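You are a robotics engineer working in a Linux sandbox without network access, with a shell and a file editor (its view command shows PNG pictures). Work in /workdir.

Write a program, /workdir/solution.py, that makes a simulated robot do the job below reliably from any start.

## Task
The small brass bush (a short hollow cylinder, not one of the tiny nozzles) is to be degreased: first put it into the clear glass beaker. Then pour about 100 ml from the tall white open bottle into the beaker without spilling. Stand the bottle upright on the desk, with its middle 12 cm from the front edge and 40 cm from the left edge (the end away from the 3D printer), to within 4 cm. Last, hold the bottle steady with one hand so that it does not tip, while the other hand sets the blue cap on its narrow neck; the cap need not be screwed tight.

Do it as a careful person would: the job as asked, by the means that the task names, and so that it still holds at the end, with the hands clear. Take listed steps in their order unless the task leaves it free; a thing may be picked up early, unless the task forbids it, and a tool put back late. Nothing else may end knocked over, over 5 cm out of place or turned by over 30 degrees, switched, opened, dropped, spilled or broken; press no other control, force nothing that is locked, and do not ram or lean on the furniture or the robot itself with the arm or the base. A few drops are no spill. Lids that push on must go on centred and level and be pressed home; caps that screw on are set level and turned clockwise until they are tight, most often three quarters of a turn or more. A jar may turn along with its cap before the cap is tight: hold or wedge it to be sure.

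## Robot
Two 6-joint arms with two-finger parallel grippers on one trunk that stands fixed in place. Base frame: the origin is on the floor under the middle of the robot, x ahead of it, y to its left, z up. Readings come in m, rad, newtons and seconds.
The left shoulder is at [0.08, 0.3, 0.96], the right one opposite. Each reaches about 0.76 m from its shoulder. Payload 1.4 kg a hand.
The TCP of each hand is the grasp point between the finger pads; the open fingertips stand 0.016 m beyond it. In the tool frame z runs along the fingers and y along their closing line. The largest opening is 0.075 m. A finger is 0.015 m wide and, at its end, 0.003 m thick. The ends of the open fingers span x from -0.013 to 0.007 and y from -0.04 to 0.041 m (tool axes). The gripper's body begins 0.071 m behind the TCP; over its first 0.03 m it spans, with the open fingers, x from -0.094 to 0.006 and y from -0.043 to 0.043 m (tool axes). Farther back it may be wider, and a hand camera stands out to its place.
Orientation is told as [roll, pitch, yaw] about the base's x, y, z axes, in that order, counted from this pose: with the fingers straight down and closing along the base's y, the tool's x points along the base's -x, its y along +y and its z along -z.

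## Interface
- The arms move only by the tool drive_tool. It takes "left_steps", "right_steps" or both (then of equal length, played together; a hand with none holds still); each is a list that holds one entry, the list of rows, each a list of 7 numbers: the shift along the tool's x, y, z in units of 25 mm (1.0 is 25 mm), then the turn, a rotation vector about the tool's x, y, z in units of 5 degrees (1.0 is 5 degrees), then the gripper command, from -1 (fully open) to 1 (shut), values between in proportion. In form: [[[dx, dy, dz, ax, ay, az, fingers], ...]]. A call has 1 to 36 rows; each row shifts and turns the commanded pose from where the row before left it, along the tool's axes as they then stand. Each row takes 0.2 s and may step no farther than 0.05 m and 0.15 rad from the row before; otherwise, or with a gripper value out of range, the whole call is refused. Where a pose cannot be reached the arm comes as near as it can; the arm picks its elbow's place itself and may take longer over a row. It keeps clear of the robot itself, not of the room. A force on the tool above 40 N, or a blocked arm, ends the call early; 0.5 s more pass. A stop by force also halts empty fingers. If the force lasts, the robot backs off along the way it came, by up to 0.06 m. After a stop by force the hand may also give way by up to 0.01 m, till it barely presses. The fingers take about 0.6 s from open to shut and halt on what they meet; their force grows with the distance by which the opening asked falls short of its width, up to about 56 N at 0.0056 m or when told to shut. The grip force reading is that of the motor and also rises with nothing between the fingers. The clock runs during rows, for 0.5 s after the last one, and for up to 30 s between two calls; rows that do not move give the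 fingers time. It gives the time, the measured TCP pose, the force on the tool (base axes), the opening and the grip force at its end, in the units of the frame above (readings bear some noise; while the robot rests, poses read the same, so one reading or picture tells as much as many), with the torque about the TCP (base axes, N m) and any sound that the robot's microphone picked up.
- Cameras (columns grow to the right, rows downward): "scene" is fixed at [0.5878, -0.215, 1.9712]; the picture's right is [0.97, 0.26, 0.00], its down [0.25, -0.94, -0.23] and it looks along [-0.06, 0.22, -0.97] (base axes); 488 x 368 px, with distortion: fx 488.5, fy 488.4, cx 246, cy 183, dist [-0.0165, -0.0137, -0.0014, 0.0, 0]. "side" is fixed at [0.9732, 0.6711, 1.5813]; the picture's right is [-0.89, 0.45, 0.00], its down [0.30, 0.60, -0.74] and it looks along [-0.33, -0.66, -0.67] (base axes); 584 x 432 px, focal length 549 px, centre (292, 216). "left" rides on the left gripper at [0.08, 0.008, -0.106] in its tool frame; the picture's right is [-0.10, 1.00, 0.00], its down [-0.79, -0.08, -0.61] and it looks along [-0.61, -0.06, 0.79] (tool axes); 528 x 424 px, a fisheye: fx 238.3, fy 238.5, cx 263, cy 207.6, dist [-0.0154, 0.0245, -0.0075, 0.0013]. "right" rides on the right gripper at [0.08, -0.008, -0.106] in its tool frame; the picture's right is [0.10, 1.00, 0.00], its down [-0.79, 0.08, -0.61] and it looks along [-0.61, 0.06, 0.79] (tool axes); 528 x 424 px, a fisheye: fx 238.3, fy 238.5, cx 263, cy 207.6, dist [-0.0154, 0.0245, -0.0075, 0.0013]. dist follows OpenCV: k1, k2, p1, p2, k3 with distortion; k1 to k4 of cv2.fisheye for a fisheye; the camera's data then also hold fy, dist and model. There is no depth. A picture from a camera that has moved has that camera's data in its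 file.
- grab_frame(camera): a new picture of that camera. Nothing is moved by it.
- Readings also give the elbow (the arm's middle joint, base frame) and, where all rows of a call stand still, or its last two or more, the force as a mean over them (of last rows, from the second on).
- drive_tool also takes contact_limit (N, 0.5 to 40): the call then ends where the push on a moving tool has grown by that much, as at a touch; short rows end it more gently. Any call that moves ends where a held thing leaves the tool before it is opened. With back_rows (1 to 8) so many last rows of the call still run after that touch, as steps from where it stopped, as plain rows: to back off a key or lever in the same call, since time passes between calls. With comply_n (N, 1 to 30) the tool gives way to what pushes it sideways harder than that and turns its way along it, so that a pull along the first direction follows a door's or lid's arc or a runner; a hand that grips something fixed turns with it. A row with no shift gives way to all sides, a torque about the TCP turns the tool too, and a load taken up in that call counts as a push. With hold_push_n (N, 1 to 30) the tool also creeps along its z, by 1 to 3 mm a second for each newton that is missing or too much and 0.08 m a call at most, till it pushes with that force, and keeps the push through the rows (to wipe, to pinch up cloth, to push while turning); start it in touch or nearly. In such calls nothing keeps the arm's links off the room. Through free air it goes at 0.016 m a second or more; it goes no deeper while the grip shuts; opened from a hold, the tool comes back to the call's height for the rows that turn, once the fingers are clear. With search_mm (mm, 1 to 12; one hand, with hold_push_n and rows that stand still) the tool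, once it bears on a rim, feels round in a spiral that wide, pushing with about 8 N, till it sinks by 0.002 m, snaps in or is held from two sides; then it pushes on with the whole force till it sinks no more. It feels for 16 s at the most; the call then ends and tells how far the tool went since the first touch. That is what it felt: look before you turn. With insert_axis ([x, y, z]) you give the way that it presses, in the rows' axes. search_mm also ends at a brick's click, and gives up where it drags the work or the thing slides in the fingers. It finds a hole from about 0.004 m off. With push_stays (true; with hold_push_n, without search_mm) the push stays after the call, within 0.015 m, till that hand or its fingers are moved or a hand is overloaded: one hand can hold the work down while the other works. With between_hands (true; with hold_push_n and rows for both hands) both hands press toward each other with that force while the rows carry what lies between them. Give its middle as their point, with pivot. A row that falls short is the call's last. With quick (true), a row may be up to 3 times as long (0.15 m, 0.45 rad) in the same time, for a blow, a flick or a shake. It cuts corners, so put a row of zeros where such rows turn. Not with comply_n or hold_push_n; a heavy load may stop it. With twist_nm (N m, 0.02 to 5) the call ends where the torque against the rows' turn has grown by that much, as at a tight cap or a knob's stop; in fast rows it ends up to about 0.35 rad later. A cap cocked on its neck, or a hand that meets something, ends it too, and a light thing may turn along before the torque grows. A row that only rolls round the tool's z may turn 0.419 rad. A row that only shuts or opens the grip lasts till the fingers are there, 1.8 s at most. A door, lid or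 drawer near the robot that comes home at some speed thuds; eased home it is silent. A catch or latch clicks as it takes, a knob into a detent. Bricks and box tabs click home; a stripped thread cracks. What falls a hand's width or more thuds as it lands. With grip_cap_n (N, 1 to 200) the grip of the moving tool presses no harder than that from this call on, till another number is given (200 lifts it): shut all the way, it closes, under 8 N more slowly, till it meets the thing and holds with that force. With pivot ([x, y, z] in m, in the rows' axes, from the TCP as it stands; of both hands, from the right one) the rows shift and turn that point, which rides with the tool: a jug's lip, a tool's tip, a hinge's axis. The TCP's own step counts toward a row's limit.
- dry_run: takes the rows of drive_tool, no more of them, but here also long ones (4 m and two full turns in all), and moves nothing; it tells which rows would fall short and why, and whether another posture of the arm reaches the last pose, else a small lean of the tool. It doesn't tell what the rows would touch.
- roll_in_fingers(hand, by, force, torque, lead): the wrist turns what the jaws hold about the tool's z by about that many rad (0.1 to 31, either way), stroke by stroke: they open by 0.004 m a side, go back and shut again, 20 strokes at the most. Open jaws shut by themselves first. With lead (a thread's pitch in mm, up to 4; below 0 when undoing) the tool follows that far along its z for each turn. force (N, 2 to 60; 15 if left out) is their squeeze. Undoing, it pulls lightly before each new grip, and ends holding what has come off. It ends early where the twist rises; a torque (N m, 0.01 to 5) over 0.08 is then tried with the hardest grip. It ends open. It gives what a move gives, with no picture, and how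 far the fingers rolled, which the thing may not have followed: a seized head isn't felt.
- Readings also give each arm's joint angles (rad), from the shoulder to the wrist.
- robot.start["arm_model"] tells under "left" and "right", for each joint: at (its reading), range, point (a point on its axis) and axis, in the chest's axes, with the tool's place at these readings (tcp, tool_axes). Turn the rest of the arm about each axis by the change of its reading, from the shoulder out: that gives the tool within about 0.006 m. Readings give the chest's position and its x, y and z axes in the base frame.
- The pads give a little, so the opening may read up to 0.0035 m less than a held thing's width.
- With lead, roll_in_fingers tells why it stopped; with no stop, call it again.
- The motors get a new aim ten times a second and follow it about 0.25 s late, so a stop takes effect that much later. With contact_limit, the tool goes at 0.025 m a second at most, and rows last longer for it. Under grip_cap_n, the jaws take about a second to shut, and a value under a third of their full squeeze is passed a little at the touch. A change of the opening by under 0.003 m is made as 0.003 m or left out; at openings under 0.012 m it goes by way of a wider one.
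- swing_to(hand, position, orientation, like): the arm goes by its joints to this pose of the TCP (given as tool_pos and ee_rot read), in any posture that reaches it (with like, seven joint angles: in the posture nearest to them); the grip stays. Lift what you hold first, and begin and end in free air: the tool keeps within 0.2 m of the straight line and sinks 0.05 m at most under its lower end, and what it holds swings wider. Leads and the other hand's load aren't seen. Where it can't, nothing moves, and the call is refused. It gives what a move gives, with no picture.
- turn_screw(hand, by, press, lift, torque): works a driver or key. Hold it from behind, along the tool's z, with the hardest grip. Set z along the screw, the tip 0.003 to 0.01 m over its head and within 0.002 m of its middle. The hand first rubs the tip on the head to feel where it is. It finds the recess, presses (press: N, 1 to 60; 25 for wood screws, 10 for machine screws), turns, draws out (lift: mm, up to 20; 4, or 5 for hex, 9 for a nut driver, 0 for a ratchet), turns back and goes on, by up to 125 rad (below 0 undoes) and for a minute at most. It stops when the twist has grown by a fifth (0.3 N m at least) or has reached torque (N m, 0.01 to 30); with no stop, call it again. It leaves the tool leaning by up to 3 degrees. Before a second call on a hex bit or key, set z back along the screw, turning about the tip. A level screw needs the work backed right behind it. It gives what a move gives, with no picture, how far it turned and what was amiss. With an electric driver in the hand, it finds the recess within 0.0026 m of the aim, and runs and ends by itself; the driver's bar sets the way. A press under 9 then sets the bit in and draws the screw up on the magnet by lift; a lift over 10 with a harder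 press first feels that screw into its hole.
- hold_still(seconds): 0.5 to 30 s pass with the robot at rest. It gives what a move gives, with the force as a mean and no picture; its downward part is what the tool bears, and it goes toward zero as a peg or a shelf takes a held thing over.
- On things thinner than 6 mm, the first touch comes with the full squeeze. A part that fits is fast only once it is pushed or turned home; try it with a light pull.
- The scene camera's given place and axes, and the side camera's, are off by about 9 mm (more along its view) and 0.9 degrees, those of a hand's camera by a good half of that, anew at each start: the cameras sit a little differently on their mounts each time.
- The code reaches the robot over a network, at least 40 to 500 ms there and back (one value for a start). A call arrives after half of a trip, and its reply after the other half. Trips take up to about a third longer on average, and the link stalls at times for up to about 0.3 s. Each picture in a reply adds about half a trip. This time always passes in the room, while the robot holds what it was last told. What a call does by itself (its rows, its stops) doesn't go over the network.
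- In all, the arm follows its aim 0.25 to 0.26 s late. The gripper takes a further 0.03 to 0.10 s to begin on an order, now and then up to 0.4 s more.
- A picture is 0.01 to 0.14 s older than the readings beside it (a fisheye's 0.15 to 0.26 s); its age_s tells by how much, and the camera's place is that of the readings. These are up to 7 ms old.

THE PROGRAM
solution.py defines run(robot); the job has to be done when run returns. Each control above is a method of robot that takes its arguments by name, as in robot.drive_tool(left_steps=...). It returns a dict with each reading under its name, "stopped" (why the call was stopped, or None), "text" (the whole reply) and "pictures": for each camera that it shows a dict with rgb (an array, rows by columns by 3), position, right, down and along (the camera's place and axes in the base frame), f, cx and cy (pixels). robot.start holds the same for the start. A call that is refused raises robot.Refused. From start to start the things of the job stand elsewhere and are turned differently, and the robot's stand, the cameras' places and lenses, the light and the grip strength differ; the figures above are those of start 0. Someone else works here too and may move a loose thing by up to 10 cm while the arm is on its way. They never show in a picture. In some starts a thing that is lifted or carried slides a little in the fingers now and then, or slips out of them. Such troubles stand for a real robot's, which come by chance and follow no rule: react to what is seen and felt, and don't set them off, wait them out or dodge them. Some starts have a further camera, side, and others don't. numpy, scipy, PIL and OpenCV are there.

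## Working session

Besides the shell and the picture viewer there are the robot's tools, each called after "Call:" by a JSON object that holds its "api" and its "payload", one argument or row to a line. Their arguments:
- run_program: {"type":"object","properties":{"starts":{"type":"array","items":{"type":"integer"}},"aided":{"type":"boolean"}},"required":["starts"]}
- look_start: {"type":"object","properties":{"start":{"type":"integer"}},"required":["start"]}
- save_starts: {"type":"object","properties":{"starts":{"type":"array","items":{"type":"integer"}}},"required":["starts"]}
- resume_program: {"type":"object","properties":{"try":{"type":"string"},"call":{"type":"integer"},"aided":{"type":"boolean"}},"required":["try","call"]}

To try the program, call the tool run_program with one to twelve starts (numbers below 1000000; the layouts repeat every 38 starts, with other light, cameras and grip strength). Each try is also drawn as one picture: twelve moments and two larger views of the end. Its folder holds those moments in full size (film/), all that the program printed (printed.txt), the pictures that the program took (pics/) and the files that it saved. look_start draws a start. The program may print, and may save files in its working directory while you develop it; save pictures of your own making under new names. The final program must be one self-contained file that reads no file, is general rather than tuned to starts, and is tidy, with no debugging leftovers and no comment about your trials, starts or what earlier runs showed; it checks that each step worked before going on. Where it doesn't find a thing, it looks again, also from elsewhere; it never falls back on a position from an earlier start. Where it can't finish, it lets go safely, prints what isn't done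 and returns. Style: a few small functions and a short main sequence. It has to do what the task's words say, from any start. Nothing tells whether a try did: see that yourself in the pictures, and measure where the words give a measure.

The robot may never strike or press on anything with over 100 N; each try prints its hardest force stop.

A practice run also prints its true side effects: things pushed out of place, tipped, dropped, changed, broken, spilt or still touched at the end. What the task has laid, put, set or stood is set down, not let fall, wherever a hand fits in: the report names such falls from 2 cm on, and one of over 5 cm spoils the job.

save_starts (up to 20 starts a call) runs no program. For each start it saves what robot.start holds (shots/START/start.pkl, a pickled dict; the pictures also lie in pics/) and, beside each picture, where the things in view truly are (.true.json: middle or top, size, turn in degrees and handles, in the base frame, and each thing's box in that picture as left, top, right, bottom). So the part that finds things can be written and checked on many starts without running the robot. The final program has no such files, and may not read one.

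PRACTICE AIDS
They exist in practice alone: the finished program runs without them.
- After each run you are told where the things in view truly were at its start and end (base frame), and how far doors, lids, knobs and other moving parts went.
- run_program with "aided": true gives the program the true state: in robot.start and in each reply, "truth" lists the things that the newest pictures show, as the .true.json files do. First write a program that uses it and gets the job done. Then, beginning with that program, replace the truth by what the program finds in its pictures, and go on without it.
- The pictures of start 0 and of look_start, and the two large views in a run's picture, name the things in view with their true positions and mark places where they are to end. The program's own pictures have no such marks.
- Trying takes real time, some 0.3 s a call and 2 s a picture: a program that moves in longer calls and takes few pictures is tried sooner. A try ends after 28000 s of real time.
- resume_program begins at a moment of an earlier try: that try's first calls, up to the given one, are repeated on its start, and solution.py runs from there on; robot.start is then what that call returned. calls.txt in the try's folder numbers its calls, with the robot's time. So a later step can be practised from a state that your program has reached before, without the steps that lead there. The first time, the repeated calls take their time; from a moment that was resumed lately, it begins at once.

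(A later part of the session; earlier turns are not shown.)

```bash
cd /workdir && ls && wc -l dev/src/* && diff -r dev/src dev/src_run023 && echo same
```

```text
__pycache__
dev
pics
runs
shots
solution.py
start0
v
  123 dev/src/10_geom.py
  338 dev/src/20_see.py
  174 dev/src/25_arm.py
  155 dev/src/28_plan.py
  248 dev/src/30_scene.py
  135 dev/src/40_steps.py
  265 dev/src/50_bottle.py
  141 dev/src/60_cap.py
   51 dev/src/70_main.py
 1630 total
same
```

```bash
cd /workdir && cat dev/src/10_geom* dev/src/20_see*
```

```text
"""Degrease the brass bush: bush into the beaker, pour 100 ml, stand the bottle, set its cap on.

The hand cameras do all the finding. The same pictures calibrate the arms, whose readings are
some degrees off: the room's straight edges give a camera's bearing, the things give its place.
Poses are 4 x 4 matrices in the base frame; most helpers also take stacks of them.
"""
from contextlib import suppress
from copy import copy
from dataclasses import dataclass, replace
from functools import lru_cache

import cv2
import numpy as np
from numpy import radians
from numpy.linalg import inv, norm
from scipy.optimize import least_squares
from scipy.spatial import cKDTree
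from scipy.spatial.transform import Rotation

X, Y, Z = np.eye(3)
DESK_HEIGHT = 0.75
DESK_DEPTH = 0.60


class Trouble(Exception):
    """A step cannot be finished."""


class Setback(Trouble):
    """A step has gone wrong in a way that another try may mend."""


class Slip(Exception):
    """A held thing has left the fingers."""


# ---------------------------------------------------------------- poses

def shift(offset):
    offset = np.asarray(offset, float)
    pose = np.tile(np.eye(4), offset.shape[:-1] + (1, 1))
    pose[..., :3, 3] = offset
    return pose


def turn(axis, angle=1.0):
    vector = np.asarray(axis, float) * np.asarray(angle, float)[..., None]
    pose = shift(0 * vector)
    pose[..., :3, :3] = Rotation.from_rotvec(vector.reshape(-1, 3)).as_matrix().reshape(vector.shape + (3,))
    return pose


def place(pose):
    return pose[..., :3, 3]


def rotation_vector(pose):
    return Rotation.from_matrix(pose[..., :3, :3].reshape(-1, 3, 3)).as_rotvec().reshape(place(pose).shape)


def carry(pose, points):
    return points @ pose[..., :3, :3].swapaxes(-1, -2) + place(pose)[..., None, :]


def unit(vectors):
    return vectors / (norm(vectors, axis=-1, keepdims=True) + 1e-12)


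def pointing(yaw, tilt):
    """The hand's bearing with a level closing line and the fingers tilted forward from straight down."""
    return turn(Z, yaw) @ turn(Y, np.pi - np.asarray(tilt))


def line(start, end, step=0.02):
    """Poses along the straight way from start (left out) to end."""
    way, twist = place(end) - place(start), rotation_vector(inv(start) @ end)
    count = int(max(norm(way), 0.25 * norm(twist)) / step) + 1
    share = np.arange(1, count + 1) / count
    return shift(share[:, None] * way) @ start @ turn(twist, share)


def grid(*axes):
    """All combinations of the given values, as one flat array for each axis."""
    return [a.ravel() for a in np.meshgrid(*axes, indexing='ij')]


# ---------------------------------------------------------------- kinematics

LINKS = np.array([0.264, 0.2522, 0.0739])
ELBOW_KINK = 0.2402
LEAST_BEND = 0.3            # a straighter elbow does not come to rest
WRIST_TO_TCP = np.array([0.044, 0.0, 0.1666])
JOINT_LOW = np.array([-1.9, -1.5, ELBOW_KINK + LEAST_BEND, -1.5, -1.5, -2.0])
JOINT_HIGH = np.array([1.9, 2.0, 3.0, 1.5, 1.5, 2.0])


def skeleton(base, joints):
    """Shoulder, elbow, forearm's end and wrist, and the tool's pose."""
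    azimuth, pitches = joints[..., 0], np.cumsum(joints[..., 1:4], -1)
    slopes = pitches - [0, ELBOW_KINK, 0]
    outward = np.stack([np.cos(azimuth), np.sin(azimuth), 0 * azimuth], -1)[..., None, :]
    links = (LINKS * np.sin(slopes))[..., None] * outward + (LINKS * np.cos(slopes))[..., None] * Z
    bones = base + np.cumsum(np.concatenate([0.02 * outward, links], -2), -2)
    tool = (shift(bones[..., 3, :]) @ turn(Z, azimuth) @ turn(Y, pitches[..., 2])
            @ turn(X, joints[..., 4]) @ turn(Z, joints[..., 5]) @ shift(WRIST_TO_TCP))
    return bones, tool


def solve_joints(base, tool, least_bend=0.0):
    """Joint angles for a tool pose, or for the nearest one where it is too far."""
    wrist = place(tool @ shift(-WRIST_TO_TCP)) - base
    azimuth = np.arctan2(wrist[..., 1], wrist[..., 0])
    m = turn(Z, -azimuth) @ tool
    pitch = np.arctan2(m[..., 0, 2], m[..., 2, 2]) % (2 * np.pi)
    out = np.hypot(wrist[..., 0], wrist[..., 1]) - 0.02 - LINKS[2] * np.sin(pitch)
    up = wrist[..., 2] - LINKS[2] * np.cos(pitch)
    a, b = LINKS[:2]
    bend = np.arccos(np.clip((out ** 2 + up ** 2 - a * a - b * b) / (2 * a * b), -1, np.cos(least_bend)))
    shoulder = np.arctan2(out, up) - np.arctan2(b * np.sin(bend), a + b * np.cos(bend))
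    elbow = bend + ELBOW_KINK
    return np.stack([azimuth, shoulder, elbow, pitch - shoulder - elbow,
                     -np.arcsin(np.clip(m[..., 1, 2], -1, 1)), np.arctan2(m[..., 1, 0], m[..., 1, 1])], -1)


# ---------------------------------------------------------------- shapes

@dataclass(eq=False)
class Thing:
    """A solid of revolution. Its own frame has the origin under its middle and z up its axis."""
    name: str
    profile: tuple        # (radius, height) from the foot to the top
    tint: tuple           # the mix of log red, green and blue in which it outshines the desk
    contrast: float       # by about how much at the least
    topless: bool = False  # whether its outline leaves out the top face

    @property
    def radius(self):
        return self.profile[0][0]

    @property
    def height(self):
        return self.profile[-1][1]


GREY = (1 / 3, 1 / 3, 1 / 3)
BUSH = Thing('brass bush', ((0.008, 0), (0.008, 0.016)), (1, 0, -1), 0.6)
BEAKER = Thing('beaker', ((0.035, 0), (0.035, 0.095)), GREY, 0.15)
BOTTLE = Thing('bottle', ((0.033, 0), (0.033, 0.110), (0.0135, 0.137), (0.0135, 0.155)), GREY, 0.8)
CAP = Thing('cap', ((0.017, 0), (0.017, 0.016)), (-1, 0, 1), 0.6)
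CAP_WALL = replace(CAP, topless=True)       # at a grazing view the cap's top looks grey


def outline(thing, eye, detail=6):
    """Points round a thing's silhouette as seen from eye, both in its own frame."""
    radius, height = np.array(thing.profile, float).T
    away, above = norm(eye[..., :2], axis=-1, keepdims=True), eye[..., 2:]
    flare = np.diff(radius) / np.diff(height)
    grazing = np.arccos(np.clip((radius[1:] + flare * (above - height[1:])) / away, -1, 1))
    grazing = np.concatenate([np.pi * (above < 0), grazing, np.pi * (above > height[-1]) * (not thing.topless)], -1)
    knots = 2 * len(radius)
    blend = np.maximum(0, 1 - abs(np.arange((knots - 1) * detail + 1)[:, None] / detail - np.arange(knots)))
    blend = np.concatenate([blend, blend[-2::-1]])
    angle = np.repeat(grazing, 2, -1)[..., 1:-1] @ blend.T
    angle[..., len(blend) // 2 + 1:] *= -1
    angle += np.arctan2(eye[..., 1:2], eye[..., :1])
    radius, height = blend @ np.repeat(radius, 2), blend @ np.repeat(height, 2)
    return np.stack([radius * np.cos(angle), radius * np.sin(angle), height + 0 * angle], -1)


# Cross-sections along the tool's z: (z, least x, most x, thickness). A finger's start at its pad.
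FINGER = ((0.016, -0.011, 0.006, 0.003), (0.0, -0.022, 0.006, 0.009), (-0.02, -0.04, 0.006, 0.019),
          (-0.03, -0.06, 0.006, 0.025), (-0.042, -0.097, 0.006, 0.031), (-0.06, -0.097, 0.006, 0.031))
PALM = ((-0.06, -0.097, 0.008, 0.045), (-0.085, -0.097, 0.008, 0.045))
MOTOR = ((-0.085, -0.074, -0.014, 0.03), (-0.17, -0.074, -0.014, 0.03))
FINGERTIP = np.array([0.006, 0.0015, 0.016])
CAMERA_RADIUS = 0.016


def hand_parts(opening):
    """The corners of each cross-section of the two fingers, the palm and the motor."""
    def sections(rows, inner, sign):
        return np.array([[(x, sign * y, z) for x, y in ((back, inner(t)), (front, inner(t)), (front, outer), (back, outer))]
                         for z, back, front, t in rows for outer in [max(inner(t), 0) + t]])
    return ([sections(FINGER, lambda t: opening / 2, sign) for sign in (1, -1)]
            + [sections(rows, lambda t: -t, 1) for rows in (PALM, MOTOR)])


# ---------------------------------------------------------------- pictures

class View:
    """A picture from a hand's camera, with the joint readings that go with it."""

    def __init__(self, arm, picture, opening):
        self.arm, self.opening = arm, opening
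        self.joints = solve_joints(arm.base, camera_pose(picture) @ inv(arm.mount))
        self.focal = np.array([picture['f'], picture['fy']])
        self.centre = np.array([picture['cx'], picture['cy']])
        angle = np.linspace(0, 1.3, 300)
        self.lens = angle, angle * np.polyval([*picture['dist'][::-1], 1], angle ** 2)
        self.rgb = cv2.GaussianBlur(picture['rgb'].astype(np.float32), (0, 0), 0.6)
        self.logs = np.log(self.rgb + 6)
        self.free = self.unhidden()
        self.lines = self.straight_edges()

    @property
    def camera(self):
        return arm_model(self.arm.base, self.joints, self.arm.errors)[1] @ mount_model(self.arm.mount, self.arm.errors)

    def pixels(self, points):
        """Where points of the camera's frame show."""
        off_axis = np.hypot(points[..., 0], points[..., 1]) + 1e-9
        bent = np.interp(np.arctan2(off_axis, points[..., 2]), *self.lens)
        return points[..., :2] * (bent / off_axis)[..., None] * self.focal + self.centre

    def rays(self, pixels):
        flat = (pixels - self.centre) / self.focal
        angle = np.interp(norm(flat, axis=-1, keepdims=True), *self.lens[::-1])
        return np.concatenate([unit(flat) * np.sin(angle), np.cos(angle)], -1)

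    def project(self, points):
        return self.pixels(carry(inv(self.camera), points))

    def unhidden(self):
        """1 where the picture shows the room, 0 on the own hand and outside the lens."""
        free = np.zeros(self.rgb.shape[:2], np.float32)
        cv2.circle(free, self.centre.astype(int).tolist(), int(1.08 * self.focal[0]), 1, -1)
        to_camera = inv(mount_model(self.arm.mount, self.arm.errors))
        for part in hand_parts(self.opening):
            for pair in zip(part, part[1:]):
                corners = np.concatenate(pair)
                points = (corners[:, None] + corners).reshape(-1, 3) / 2
                cv2.fillConvexPoly(free, cv2.convexHull(self.pixels(carry(to_camera, points)).astype(np.int32)), 0)
        return cv2.erode(free, np.ones((9, 9)), borderValue=0)

    def whole(self):
        """This view with nothing left out, for an outline that runs along the fingers."""
        view = copy(self)
        view.free = np.ones_like(self.free)
        return view

    def without(self, points, margin=3):
        """This view with what covers these points left out."""
        view, cover = copy(self), np.zeros_like(self.free)
        cv2.fillConvexPoly(cover, cv2.convexHull(self.project(points).round().astype(np.int32)), 1)
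        view.free = self.free * (1 - cv2.dilate(cover, np.ones((2 * margin + 1, 2 * margin + 1))))
        return view

    def straight_edges(self):
        """For each straight edge: the normal of its plane, the ray to its middle, its angular error."""
        grey = (16 * np.sqrt(self.rgb.mean(-1))).clip(0, 255).astype(np.uint8)
        ends = cv2.createLineSegmentDetector(cv2.LSD_REFINE_STD, 1.0, 0.6, 1.0).detect(grey)[0]
        ends = np.zeros((0, 2, 2)) if ends is None else ends.reshape(-1, 2, 2)
        length = norm(ends[:, 0] - ends[:, 1], axis=-1)
        keep = (length > 14) & (sample(self.free, ends).min(-1) > 0.5)
        rays = self.rays(ends[keep])
        return unit(np.cross(rays[:, 0], rays[:, 1])), unit(rays.sum(1)), 0.005 + 0.35 / length[keep]


def camera_pose(picture):
    axes = np.array([picture['right'], picture['down'], picture['along']]).T
    return shift(picture['position']) @ turn(Rotation.from_matrix(axes).as_rotvec())


def sample(image, pixels):
    flat = np.float32(pixels).reshape(-1, 2)
    sheet = np.resize(flat, (len(flat) // 1024 + 1, 1024, 2))
    values = cv2.remap(image, sheet, None, cv2.INTER_LINEAR).reshape(-1, *image.shape[2:])
    return values[:len(flat)].reshape(pixels.shape[:-1] + image.shape[2:])


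def pieces(pixels):
    """Middles, outward normals and lengths of the pieces of an outline in the picture."""
    step = np.diff(pixels, axis=-2)
    return pixels[..., 1:, :] - step / 2, unit(step[..., ::-1] * [-1, 1]), norm(step, axis=-1)


def silhouette(view, thing, pose, detail):
    to_camera = inv(view.camera) @ pose
    points = outline(thing, place(inv(to_camera)), detail)
    return points, *pieces(view.pixels(carry(to_camera, points)))


def match(views, thing, poses, width):
    """How well the thing stands out at each pose, from -1 to 1; hidden outline counts for nothing."""
    total, seen = 0, 0
    for view in views:
        _, middle, normal, length = silhouette(view, thing, poses, 4)
        weight = sample(view.free, middle) * length / length.sum(-1, keepdims=True)
        shade = cv2.GaussianBlur(view.logs @ np.float32(thing.tint), (0, 0), width / 3)
        step = sample(shade, middle - width * normal) - sample(shade, middle + width * normal)
        score = np.interp(step / thing.contrast, (-1, 1, 4, 8), (-1, 1, 1, 0))
        if thing is BOTTLE:         # before the light wall, a faint edge of either sign has to do
            along = width * normal[..., ::-1] * [-1, 1]
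            askew = sample(shade, middle - along) - sample(shade, middle + along)
            score = np.where(abs(step) < 0.5, 0.8 * (step ** 2 - askew ** 2) / (step ** 2 + askew ** 2 + 0.01), score)
        total = total + (weight * score).sum(-1)
        seen = seen + weight.sum(-1)
    return total / np.maximum(seen, 0.7 * np.sqrt(len(views)))


def search(views, thing, low, high, width=2.0, taken=()):
    """The best place on the desk between two corners and off the taken (spot, radius) pairs, and its match."""
    for step in (0.005, 0.0015):
        x, y = grid(*[np.arange(a, b + step, step) for a, b in zip(low, high)])
        feet = np.stack([x, y, np.full_like(x, DESK_HEIGHT)], -1)
        scores = np.concatenate([match(views, thing, shift(part), width)
                                 for part in np.array_split(feet, len(feet) // 4000 + 1)])
        for spot, radius in taken:
            scores[norm(feet - spot, axis=-1) < radius + thing.radius - 0.005] = -1
        best = feet[scores.argmax()]
        low, high = best[:2] - 0.006, best[:2] + 0.006
    return best, scores.max()


def trace(view, thing, pose, span):
    """Looks across the expected outline for the real one.

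    Gives outline points in the thing's frame, the planes through the lens that they
    are seen in, and the share of the outline that each stands for.
    """
    points, middle, normal, length = silhouette(view, thing, pose, 10)
    across = np.arange(-span - 1, span + 1.01, 0.25)
    comb = middle[:, None] + across[:, None] * normal[:, None]
    colour, shade = sample(view.rgb, comb), sample(view.logs, comb) @ thing.tint
    jump = norm(colour[:, :-8] - colour[:, 8:], axis=-1)
    rise = jump / 30 if thing is BOTTLE else (shade[:, :-8] - shade[:, 8:]) / thing.contrast
    strength = jump * np.clip(rise, 0, 1)
    peak = (strength * np.exp(-0.5 * (across[4:-4] / span) ** 2)).argmax(1)
    rows = np.arange(len(peak))
    near = np.maximum(strength - 0.7 * strength[rows, peak, None], 0) * (abs(np.arange(strength.shape[1]) - peak[:, None]) < 6)
    edge = middle + (near @ across[4:-4] / (near.sum(1) + 1e-9))[:, None] * normal
    along = normal[:, ::-1] * [-1, 1]
    askew = norm(sample(view.rgb, edge + 2 * along) - sample(view.rgb, edge - 2 * along), axis=-1) / (jump[rows, peak] + 1e-9)
    good = (rise[rows, peak] > 0.3) & (askew < 0.7) & (sample(view.free, edge) > 0.5) & (length > 0.05)
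    planes = unit(np.cross(view.rays(edge), view.rays(edge + along)))
    return ((points[1:] + points[:-1]) / 2)[good], planes[good], (length / length.sum())[good]


def soften(errors, scale=1.0):
    """Residuals whose squares grow only slowly for outliers."""
    return np.sign(errors) * scale * np.sqrt(np.log1p((errors / scale) ** 2))


def off_plane(points, planes):
    """How far points of the camera's frame lie from their planes, in about pixels."""
    return 240 * (unit(points) * planes).sum(-1)


def measure(views, thing, pose, slack, lean=1e-4, spans=(5, 3, 2)):
    """Fits a thing's pose to its outlines. Gives the pose, the traces and the share of outline that fits."""
    middle = shift(Z * thing.height / 2)
    lenses = [inv(view.camera) for view in views]
    prior = np.r_[np.broadcast_to(slack, 3), lean, lean, 0.25]       # the last is the blur's share in the size, in pixels

    def moved(change):
        return shift(change[:3]) @ pose @ middle @ turn([*change[3:5], 0]) @ inv(middle)

    def misses(change):
        return np.concatenate([off_plane(carry(lens @ moved(change), points), planes)
                               for lens, (points, planes, _) in zip(lenses, traces)]) + change[5]

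    change = np.zeros(6)
    for span in spans:
        traces = [trace(view, thing, moved(change), span) for view in views]
        shares = np.concatenate([share for _, _, share in traces])
        change = least_squares(lambda c: np.r_[soften(misses(c), span / 4) * 10 * np.sqrt(shares), c / prior],
                               change, x_scale=prior, method='lm').x
    return moved(change), traces, shares[abs(misses(change)) < 1].sum() / len(views)


def fingertips(view):
    """The fingertips that stand out against a light wall, as (point of the tool, ray) pairs."""
    found = []
    to_camera = inv(mount_model(view.arm.mount, view.arm.errors))
    for sign in (1, -1) if view.opening > 0.03 else (0,):
        tip = (FINGERTIP + Y * view.opening / 2) * [1, sign, 1]
        pixel, root = view.pixels(carry(to_camera, np.array([tip, tip + [0, sign * 0.004, -0.02]])))
        outward = unit(pixel - root)
        along, across = np.mgrid[-30:22:0.25, -24:24:0.25]
        window = pixel + along[..., None] * outward + across[..., None] * outward[::-1] * [-1, 1]
        grey = sample(view.rgb.mean(-1), window)
        dark, light = np.percentile(grey[:40], 5), np.median(grey[-60:])
        _, labels, stats, _ = cv2.connectedComponentsWithStats(np.uint8(grey < (dark + light) / 2))
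        if light < 1.6 * dark or len(stats) < 2:
            continue
        finger = labels == 1 + stats[1:, cv2.CC_STAT_AREA].argmax()
        end = finger & (along > along[finger].max() - 3)
        if along[end].max() < 20 and np.ptp(across[end]) < 10:
            found.append((tip, view.rays(window[end].mean(0) + outward)))
    return found


# ---------------------------------------------------------------- calibration

# An arm's errors: six joint offsets, the sag of three joints, the camera's turn and shift
# on its mount, the shoulder's shift. Together they leave the TCP about where it reads at the home pose.
USUAL_ERRORS = np.r_[radians([0.8, 1.6, 1.8, 4, 2, 4, 0.6, 0.9, 0.7, 0.5, 0.5, 0.5]), 0.004, 0.004, 0.006, 0.04, 0.03, 0.02]
LEVERS = np.array([[1, 0, 0], [0.7, 1, 0], [0.3, 0.4, 1]])


def joint_errors(joints, errors):
    sag = np.sin(np.cumsum(joints[..., 1:4], -1) - [0, ELBOW_KINK, 0]) @ LEVERS * errors[..., 6:9]
    return errors[..., :6] + sag @ np.eye(6)[1:4]


def mount_model(mount, errors):
    return mount @ shift(errors[..., 12:15]) @ turn(errors[..., 9:12])


def arm_model(base, joints, errors):
    return skeleton(base + errors[..., None, 15:], joints + joint_errors(joints, errors))


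def stack(groups, widths):
    """Joins the groups' arrays column by column, with a first column that tells each row's group."""
    columns = [np.concatenate([np.zeros((0, w)), *[np.reshape(g[i], (-1, w)) for g in groups]])
               for i, w in enumerate(widths)]
    return np.repeat(np.arange(len(groups)), [len(g[0]) for g in groups]).astype(int), *columns


def calibrate(arms, views, sightings, scales=(1,)):
    """Fits the arms' errors and the things' places to all that was seen.

    A sighting is (view, spot, trace); a spot is the foot of a thing, which is updated in place.
    """
    spots = list({id(spot): spot for _, spot, _ in sightings}.values())
    arm_of = [arms.index(view.arm) for view in views]
    bases = np.array([view.arm.base for view in views])[:, None]
    joints, mounts = np.array([view.joints for view in views]), np.array([view.arm.mount for view in views])
    line_view, normals, middles, spread = stack([view.lines for view in views], (3, 3, 1))
    which, points, planes, shares = stack([seen for _, _, seen in sightings], (3, 3, 1))
    edge_view = np.array([views.index(view) for view, _, _ in sightings], int)[which]
    edge_spot = np.array([[id(s) for s in spots].index(id(spot)) for _, spot, _ in sightings], int)[which]
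    tip_arm, tips, tip_rays = stack([([t for t, _ in arm.tips], [r for _, r in arm.tips]) for arm in arms], (3, 3))
    start = np.concatenate([arm.errors for arm in arms] + [spot[:2] for spot in spots])
    count = len(arms) * len(USUAL_ERRORS)
    shoulders, homes = np.array([arm.base for arm in arms])[:, None], np.array([arm.home for arm in arms])

    def residuals(values, scale):
        errors, feet = values[:count].reshape(len(arms), -1), values[count:].reshape(-1, 2)
        cameras = arm_model(bases, joints, errors[arm_of])[1] @ mount_model(mounts, errors[arm_of])
        axes = cameras[line_view, :3, :3]
        askew = np.einsum('nij,nj->ni', axes, normals) / np.sqrt(1.05 - np.einsum('nij,nj->ni', axes, middles) ** 2)
        askew = np.take_along_axis(askew, abs(askew).argmin(1)[:, None], 1) / spread
        in_room = points + np.c_[feet, np.full(len(feet), DESK_HEIGHT)][edge_spot]
        missed = off_plane(carry(inv(cameras)[edge_view], in_room[:, None])[:, 0], planes)
        lenses = inv(mount_model(np.array([arm.mount for arm in arms]), errors))
        return np.r_[0.5 * scale * np.tanh(askew[:, 0] / scale),
                     soften(missed, scale ** 2) * 5 * np.sqrt(shares[:, 0]),
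                     soften(800 * (unit(carry(lenses[tip_arm], tips[:, None])[:, 0]) - tip_rays), 3 * scale).ravel(),
                     place(arm_model(shoulders, homes, errors)[1] - skeleton(shoulders, homes)[1]).ravel() / 0.002,
                     (errors / USUAL_ERRORS).ravel(), (values - start)[count:] / 0.1]

    values = start
    for scale in scales:
        values = least_squares(residuals, values, args=(1.5 * scale,), x_scale=0.01, method='lm', ftol=1e-4).x
    for arm, errors in zip(arms, values[:count].reshape(len(arms), -1)):
        arm.errors = errors
    for spot, foot in zip(spots, values[count:].reshape(-1, 2)):
        spot[:2] = foot
```

```bash
cd /workdir && cat dev/src/25_arm* dev/src/28_plan*
```

```text
# ---------------------------------------------------------------- arms

FULL_OPENING = 0.075
PLAY = radians([0.23, 0.62, 0.3, 0.3, 0.33, 0.27])      # by how much each soft joint trails its command
SAG = radians([0, 0.65, 0.55, 1.3, 0, 0])               # how far the bottle's weight draws each joint down


@dataclass
class Hand:
    """How wide a hand is open, what it holds, that thing's pose in the tool's frame, and how finely to model it."""
    opening: float = FULL_OPENING
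    load: Thing = None
    hold: np.ndarray = None
    spacing: float = 0.032


class Arm:
    """One arm. Joint angles are as read; poses are true ones, by the calibration so far."""

    def __init__(self, robot, name):
        self.robot, self.name = robot, name
        self.side = 1 if name == 'left' else -1
        self.base = np.array([0.06, 0.3 * self.side, 0.96])
        self.errors, self.tips = np.zeros(len(USUAL_ERRORS)), []
        self.note(robot.start)
        self.mount = inv(skeleton(self.base, self.joints)[1]) @ camera_pose(robot.start['pictures'][name])
        self.home, self.aim, self.grip = self.joints, self.joints, -1.0
        self.load, self.hold = None, None       # the held thing and its pose in the tool's frame
        self.misses = 0                         # grasps in a row that came up empty

    def note(self, reply):
        bearing = Rotation.from_euler('xyz', reply[f'{self.name}_ee_rot']).as_rotvec()
        self.joints = solve_joints(self.base, shift(reply[f'{self.name}_tool_pos']) @ turn(bearing) @ turn(Y, np.pi))
        self.opening, self.time = reply[f'{self.name}_grip_width'], reply['time']

    @property
    def pose(self):
        return arm_model(self.base, self.joints, self.errors)[1]

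    @property
    def hand(self):
        return Hand(self.opening, self.load, self.hold)

    @property
    def holds(self):
        """Whether the fingers are still as far apart as the load is wide."""
        return self.load is not None and self.opening > 1.6 * self.load.radius - 0.003

    def azimuth(self, spot):
        return np.arctan2(spot[1] - self.base[1], spot[0] - self.base[0])

    def joints_for(self, poses):
        joints = solve_joints(self.base + self.errors[15:], poses)
        return joints - joint_errors(joints, self.errors)

    def room(self, poses):
        """About how far each pose is within reach."""
        joints = self.joints_for(poses)
        above = 0.1 * (joints - JOINT_LOW)
        above[..., 2] = 0.002 + (np.cos(LEAST_BEND / 2) - np.cos((joints[..., 2] - ELBOW_KINK).clip(0) / 2)) / 2
        return np.minimum(above, 0.1 * (JOINT_HIGH - joints)).min(-1)

    def paced(self, way, speed):
        """One set of joint angles for each row along a way, which starts and ends gently."""
        way = np.concatenate([np.linspace(a, b, 8) for a, b in zip(way, way[1:])])
        tools, steps = skeleton(self.base, way)[1], abs(np.diff(way, axis=0))
        moves = inv(tools[:-1]) @ tools[1:]
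        effort = np.max([steps.max(1) / 0.1, steps[:, 2] / (0.15 * np.maximum(way[1:, 2] - ELBOW_KINK, 0.2)),
                         norm(place(moves), axis=1) / 0.035, norm(rotation_vector(moves), axis=1) / 0.12], 0)
        effort = np.r_[0, np.cumsum(effort / speed + 1e-9)]
        index = np.arange(int(effort[-1]) + 1)
        if len(index) > 2:
            index = np.arange(len(index) + 2)
        pace = np.minimum(np.minimum(index + 1, len(index) - index), 3)
        return np.stack([np.interp(np.cumsum(pace) / pace.sum() * effort[-1], effort, q) for q in way.T], -1)

    def drive(self, aims, **options):
        """Commands these joint angles, one set a row. Tells whether all rows ran."""
        for first in range(0, len(aims), 36):
            tools = skeleton(self.base, np.vstack([self.aim, aims[first:first + 36]]))[1]
            moves = inv(tools[:-1]) @ tools[1:]
            rows = np.c_[place(moves) / 0.025, rotation_vector(moves) / radians(5), np.full(len(moves), self.grip)]
            reply = self.robot.drive_tool(**{f'{self.name}_steps': [rows.tolist()]}, **options)
            self.note(reply)
            astray = 'out of reach' in reply['text'] or norm(place(tools[-1] - skeleton(self.base, self.joints)[1])) > 0.045
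            halted = reply['stopped'] or astray
            self.aim = self.joints if halted else aims[first:first + 36][-1]
            if astray and not reply['stopped']:         # the rows are steps, so the commanded pose has to be known again
                with suppress(self.robot.Refused):
                    self.note(self.robot.swing_to(hand=self.name, position=reply[f'{self.name}_tool_pos'],
                                                  orientation=reply[f'{self.name}_ee_rot'], like=reply[f'{self.name}_joint angles']))
            if self.load is not None and not self.holds:
                lost, self.load = self.load, None
                raise Slip(f'the {lost.name} has left the fingers')
            if halted:
                return False
        return True

    def command(self, aims, speed):
        aims = solve_joints(self.base, skeleton(self.base, aims)[1], LEAST_BEND).clip(JOINT_LOW - 0.025, JOINT_HIGH + 0.025)
        return self.drive(self.paced(np.vstack([self.aim, aims]), speed))

    def follow(self, way, speed=1.0):
        """Goes through these joint angles. The command leads each joint by as much as it trails."""
        way, sag = np.vstack([self.joints, way]), SAG * (self.load is BOTTLE)
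        leads = [(self.aim + sag - self.joints).clip(-PLAY - 0.02, PLAY + 0.02)]
        for step in np.diff(way, axis=0):
            usual = PLAY * np.clip(step / 0.005, -1, 1)
            afresh = abs(step) > np.where((usual - leads[-1]) * step > 0, 0.001, 0.02)
            leads.append(np.where(afresh, usual, leads[-1]))
        return self.command(way - sag + [leads[1], *leads[1:]], speed)

    def press(self, pose, depth):
        """Edges toward the pose's place in plan and pushes deeper by depth. Gives how far the hand has sunk."""
        height = place(self.pose)[2]
        self.command(self.aim - self.joints + self.joints_for(shift(Z * (height - depth - place(pose)[2])) @ pose), 0.1)
        return height - place(self.pose)[2]

    def reach(self, poses, speed):
        """Goes through these poses, and on to the last if it is stopped on the way."""
        way = self.joints_for(poses).reshape(-1, 6)
        for _ in range(3):
            if self.follow(way, speed):
                return
            way = way[min(abs(way - self.joints).max(1).argmin() + 1, len(way) - 1):]
        raise Trouble(f'the {self.name} arm is blocked')

    def settle(self, pose, within=0.002, tries=5):
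        """Corrects the command until the hand is at the pose."""
        for _ in range(tries):
            if norm(place(self.pose - pose)) < within and norm(rotation_vector(inv(pose) @ self.pose)) < 10 * within:
                break
            self.follow(self.joints_for(pose))

    def glide(self, pose, stride=1.0, speed=0.5):
        """Goes straight to the pose, aiming anew after each stride. Tells whether nothing stopped it."""
        return all(self.follow(self.joints_for(line(self.pose, goal)), speed) for goal in line(self.pose, pose, stride))

    def land(self, pose):
        """Sinks from a pose just above the desk until the hand, or its load, rests on it lightly."""
        self.follow(self.joints_for(shift(-0.005 * Z) @ pose), 0.1)
        DBG('  land', (1e3 * place(self.pose - pose)).round(1), 'elbow', np.degrees(self.joints[2]).round())
        for _ in range(3):
            sunk = self.press(pose, 0.004)
            DBG('  land', (1e3 * place(self.pose - pose)).round(1))
            if sunk < 0.002:
                break

    def rise(self):
        """Goes straight up out of the things on the desk, as far as the arm reaches."""
        poses = shift(np.outer(np.arange(0.02, DESK_HEIGHT + 0.23 - place(self.pose)[2], 0.02), Z)) @ self.pose
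        poses = poses[np.cumprod(self.room(poses) > 0).astype(bool)]
        if len(poses):
            self.follow(self.joints_for(poses), 0.7)

    def rest(self, rows=1, **options):
        return self.drive(np.tile(self.aim, (rows, 1)), **options)

    def open(self, width=FULL_OPENING):
        self.grip = max(1 - 2 * width / FULL_OPENING, -1.0)
        self.load = None
        self.rest(2)

    def squeeze(self, force):
        self.grip = 1.0
        if not self.rest(5, grip_cap_n=force):
            self.rest(5, grip_cap_n=force)

    def look(self, rows=1):
        if rows:
            self.rest(rows)
        return View(self, self.robot.grab_frame(camera=self.name)['pictures'][self.name], self.opening)


# ---------------------------------------------------------------- clearance

def box(low, high):
    """A block: its middle, its half sizes, and a radius that is added round its plan."""
    return [*np.add(low, high) / 2, *np.subtract(high, low) / 2, 0]


def post(x, y, radius, height, foot=0.0):
    return [x, y, foot + height / 2, 0, 0, height / 2, radius]


TRUNK = box((-0.4, -0.45, 0), (0.17, 0.45, 0.94))
# The workplace, from the desk's front left corner.
FURNISHINGS = np.array([
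    box((0.05, 0.09, -0.7), (0.7, 1, 0.17)),         # next desk
    box((0.68, -2, -0.7), (1, 1, 2)),                # wall
    box((0.47, -2, 0.41), (1, 1, 2)),                # bins on the wall
    box((0.16, -2, 0), (0.7, -0.75, 0.7)),           # printer
    box((0.03, -2, 0), (0.2, -0.76, 0.15)),          # its base
    box((0.2, -0.72, 0), (0.32, -0.61, 0.25)),       # test tower and spray bottle
    post(0.412, -0.553, 0.085, 0.075),               # bowl
    post(0.061, -0.585, 0.055, 0.010),               # note pad
    post(0.268, -0.452, 0.045, 0.015),               # nozzle packet
    post(0.158, -0.092, 0.028, 0.005),               # key tags
    post(0.25, -0.113, 0.028, 0.005)])


def block_distance(points, block):
    x, y, up = np.moveaxis(abs(points - np.float32(block[:3])) - np.float32(block[3:6]), -1, 0)
    flat = np.hypot(x.clip(0), y.clip(0)) + np.maximum(x, y).clip(None, 0) - np.float32(block[6])
    return np.hypot(flat.clip(0), up.clip(0)) + np.maximum(flat, up).clip(None, 0)


def between(a, b, spacing):
    """Evenly spread blends of two arrays of points, ends included."""
    return np.linspace(a, b, int(norm(a - b, axis=-1).max() / spacing) + 2)


@lru_cache(maxsize=None)
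def hand_points(opening, spacing):
    """Points on the hand, in the tool's frame."""
    points = []
    for part in hand_parts(opening):
        for a, b in zip(part, part[1:]):
            sheet = between(a, b, spacing)
            sheet = between(sheet[..., [0, 3], :], sheet[..., [1, 2], :], spacing)
            points.append(between(sheet[..., 0, :], sheet[..., 1, :], spacing).reshape(-1, 3))
    return np.unique(np.concatenate(points).round(5), axis=0)


def thing_points(thing):
    rings = np.concatenate([between(np.array(a), np.array(b), 0.03)[:-1] for a, b in zip(thing.profile, thing.profile[1:])]
                           + [[thing.profile[-1]]])
    return carry(turn(Z, np.arange(12) * np.pi / 6), rings[:, :1] * X + rings[:, 1:] * Z).reshape(-1, 3)


def arm_balls(arm, joints, hand):
    """Balls that cover the arm from its elbow on, and its load: middles, radii, and which may touch the desk."""
    bones, tool = arm_model(arm.base, joints, arm.errors)
    unturned = arm_model(arm.base, joints * [1, 1, 1, 1, 0, 0], arm.errors)[1]
    links = np.concatenate([np.linspace(bones[..., 1, :], bones[..., 2, :], 6, axis=-2), bones[..., 3:, :],
                            carry(unturned, np.array([[-0.105, 0, -0.175]]))], -2)
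    camera = place(arm.mount) + np.outer([0.005, -0.025, -0.055], X) - 0.005 * Z
    own = hand_points(hand.opening, hand.spacing)
    held = np.zeros((0, 3)) if hand.load is None else carry(hand.hold, thing_points(hand.load))
    middles = np.concatenate([links, carry(tool, np.concatenate([camera, own, held]))], -2)
    counts = [links.shape[-2], len(camera), len(own), len(held)]
    low = np.r_[np.zeros(sum(counts[:2]), bool), own[:, 2] > -0.025, np.ones(len(held), bool)]
    return np.float32(middles), np.repeat([0.04, 0.013, 0, 0], counts), low


def risk(margins):
    """What speaks against a way that has these margins."""
    return np.where(margins > 0, np.exp(-margins.clip(0) / 0.005), np.inf)


def best_of(faults, ways):
    """The least fault and its way."""
    return (faults.min(), ways[faults.argmin()]) if len(faults) else (np.inf, None)


def choose(options, complaint):
    """The option that begins with the least fault."""
    best = min(options, key=lambda option: option[0], default=(np.inf,))
    if best[0] == np.inf:
        raise Trouble(complaint)
    return best


class Space:
    """What one arm has to keep clear of: the desk, some blocks and the other arm.

    After setbacks, chance has a say among good ways, so that each try differs from the last.
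    """

    def __init__(self, arm, blocks, other, setbacks):
        self.arm, self.blocks = arm, blocks
        self.chance, self.whim = np.random.default_rng(setbacks), 0.016 if setbacks else 0.0
        middles, radii, _ = other
        self.trees = {radius: cKDTree(middles[..., radii == radius, :].reshape(-1, 3)) for radius in set(radii)}

    def apart(self, points):
        """How far points are from the other arm."""
        return np.min([tree.query(points, distance_upper_bound=0.09 + radius)[0] - radius - 0.004
                       for radius, tree in self.trees.items()], 0)

    def sight_gaps(self, eyes, target):
        """How far the other arm stays from the lines of sight to a target."""
        return self.apart(np.linspace(eyes, target, 12, axis=-2)[..., :-2, :]).min(-1)

    def gaps(self, joints, hand, landing=False):
        """The least gap at each set of joint angles. In landing, fingertips and load may near the desk."""
        middles, radii, low = arm_balls(self.arm, joints, hand)
        gaps = middles[..., 2] - DESK_HEIGHT + landing * (0.006 + 0.02 * low)
        for block in self.blocks:
            gaps = np.minimum(gaps, block_distance(middles, block))
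        return (np.minimum(gaps, self.apart(middles)) - radii).min(-1)

    def margins(self, ways, hand):
        """For each row of poses, the least gap or spare reach; 0.025 and more count as plenty."""
        margins = np.minimum(self.arm.room(ways).min(-1), 0.025 - self.whim * self.chance.random(len(ways)))
        for part in np.array_split(np.flatnonzero(margins > 0), len(ways) // 100 + 1):
            if len(part):
                gaps = self.gaps(self.arm.joints_for(ways[part]), hand, landing=True)
                margins[part] = np.minimum(margins[part], gaps.min(-1))
        return margins

    def route(self, goal, hand):
        """Joint angles of a short way to the goal with clearance, by two random via points; or None."""
        arm = self.arm
        ends = np.array([arm.joints, arm.joints_for(goal)])
        end_poses = arm_model(arm.base, ends, arm.errors)[1]
        end_gaps = self.gaps(ends, hand)
        offsets, spread = np.zeros((1, 2, 5)), np.array([0.08, 0.08, 0.08, 0.3, 0.2])
        for attempt in range(7):
            vias = shift(offsets[..., :3] + place(end_poses)) @ turn(Z, offsets[..., 3]) @ shift(-place(end_poses)) @ end_poses
            vias = solve_joints(arm.base, skeleton(arm.base, arm.joints_for(vias @ turn(Y, offsets[..., 4])))[1], least_bend=0.5)
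            vias = vias.clip(JOINT_LOW, JOINT_HIGH)
            if not attempt:
                vias = ends[None]
            knots = np.stack(np.broadcast_arrays(ends[0], vias[:, 0], vias[:, 1], ends[1]), 1)
            ways = np.concatenate([np.linspace(knots[:, i], knots[:, i + 1], n, axis=1) for i, n in enumerate((8, 18, 8))], 1)
            track = place(arm_model(arm.base, ways, arm.errors)[1])
            from_ends = (norm(track[:, :, None] - place(end_poses), axis=-1) - 0.02).clip(0)
            wanted = (end_gaps + 0.4 * from_ends).min(-1).clip(None, 0.03)
            lack = ((wanted - self.gaps(ways, hand)) / (wanted.clip(0) + 0.005)).max(1).clip(0.1)
            length = (norm(np.diff(track, axis=1), axis=-1) + 0.1 * abs(np.diff(ways, axis=1)).max(-1)).sum(1)
            best = np.argmin(length + 1.5 * lack)
            if lack[best] < 0.2 and attempt != 1:
                break
            guess = offsets[best] if attempt else np.array([-0.02, 0, 0.06, 0, 0])
            offsets = np.r_[offsets[best, None], guess + spread * 0.8 ** attempt * self.chance.normal(size=(50, 2, 5))]
        return knots[best, 1:] if lack[best] < 0.6 else None
```

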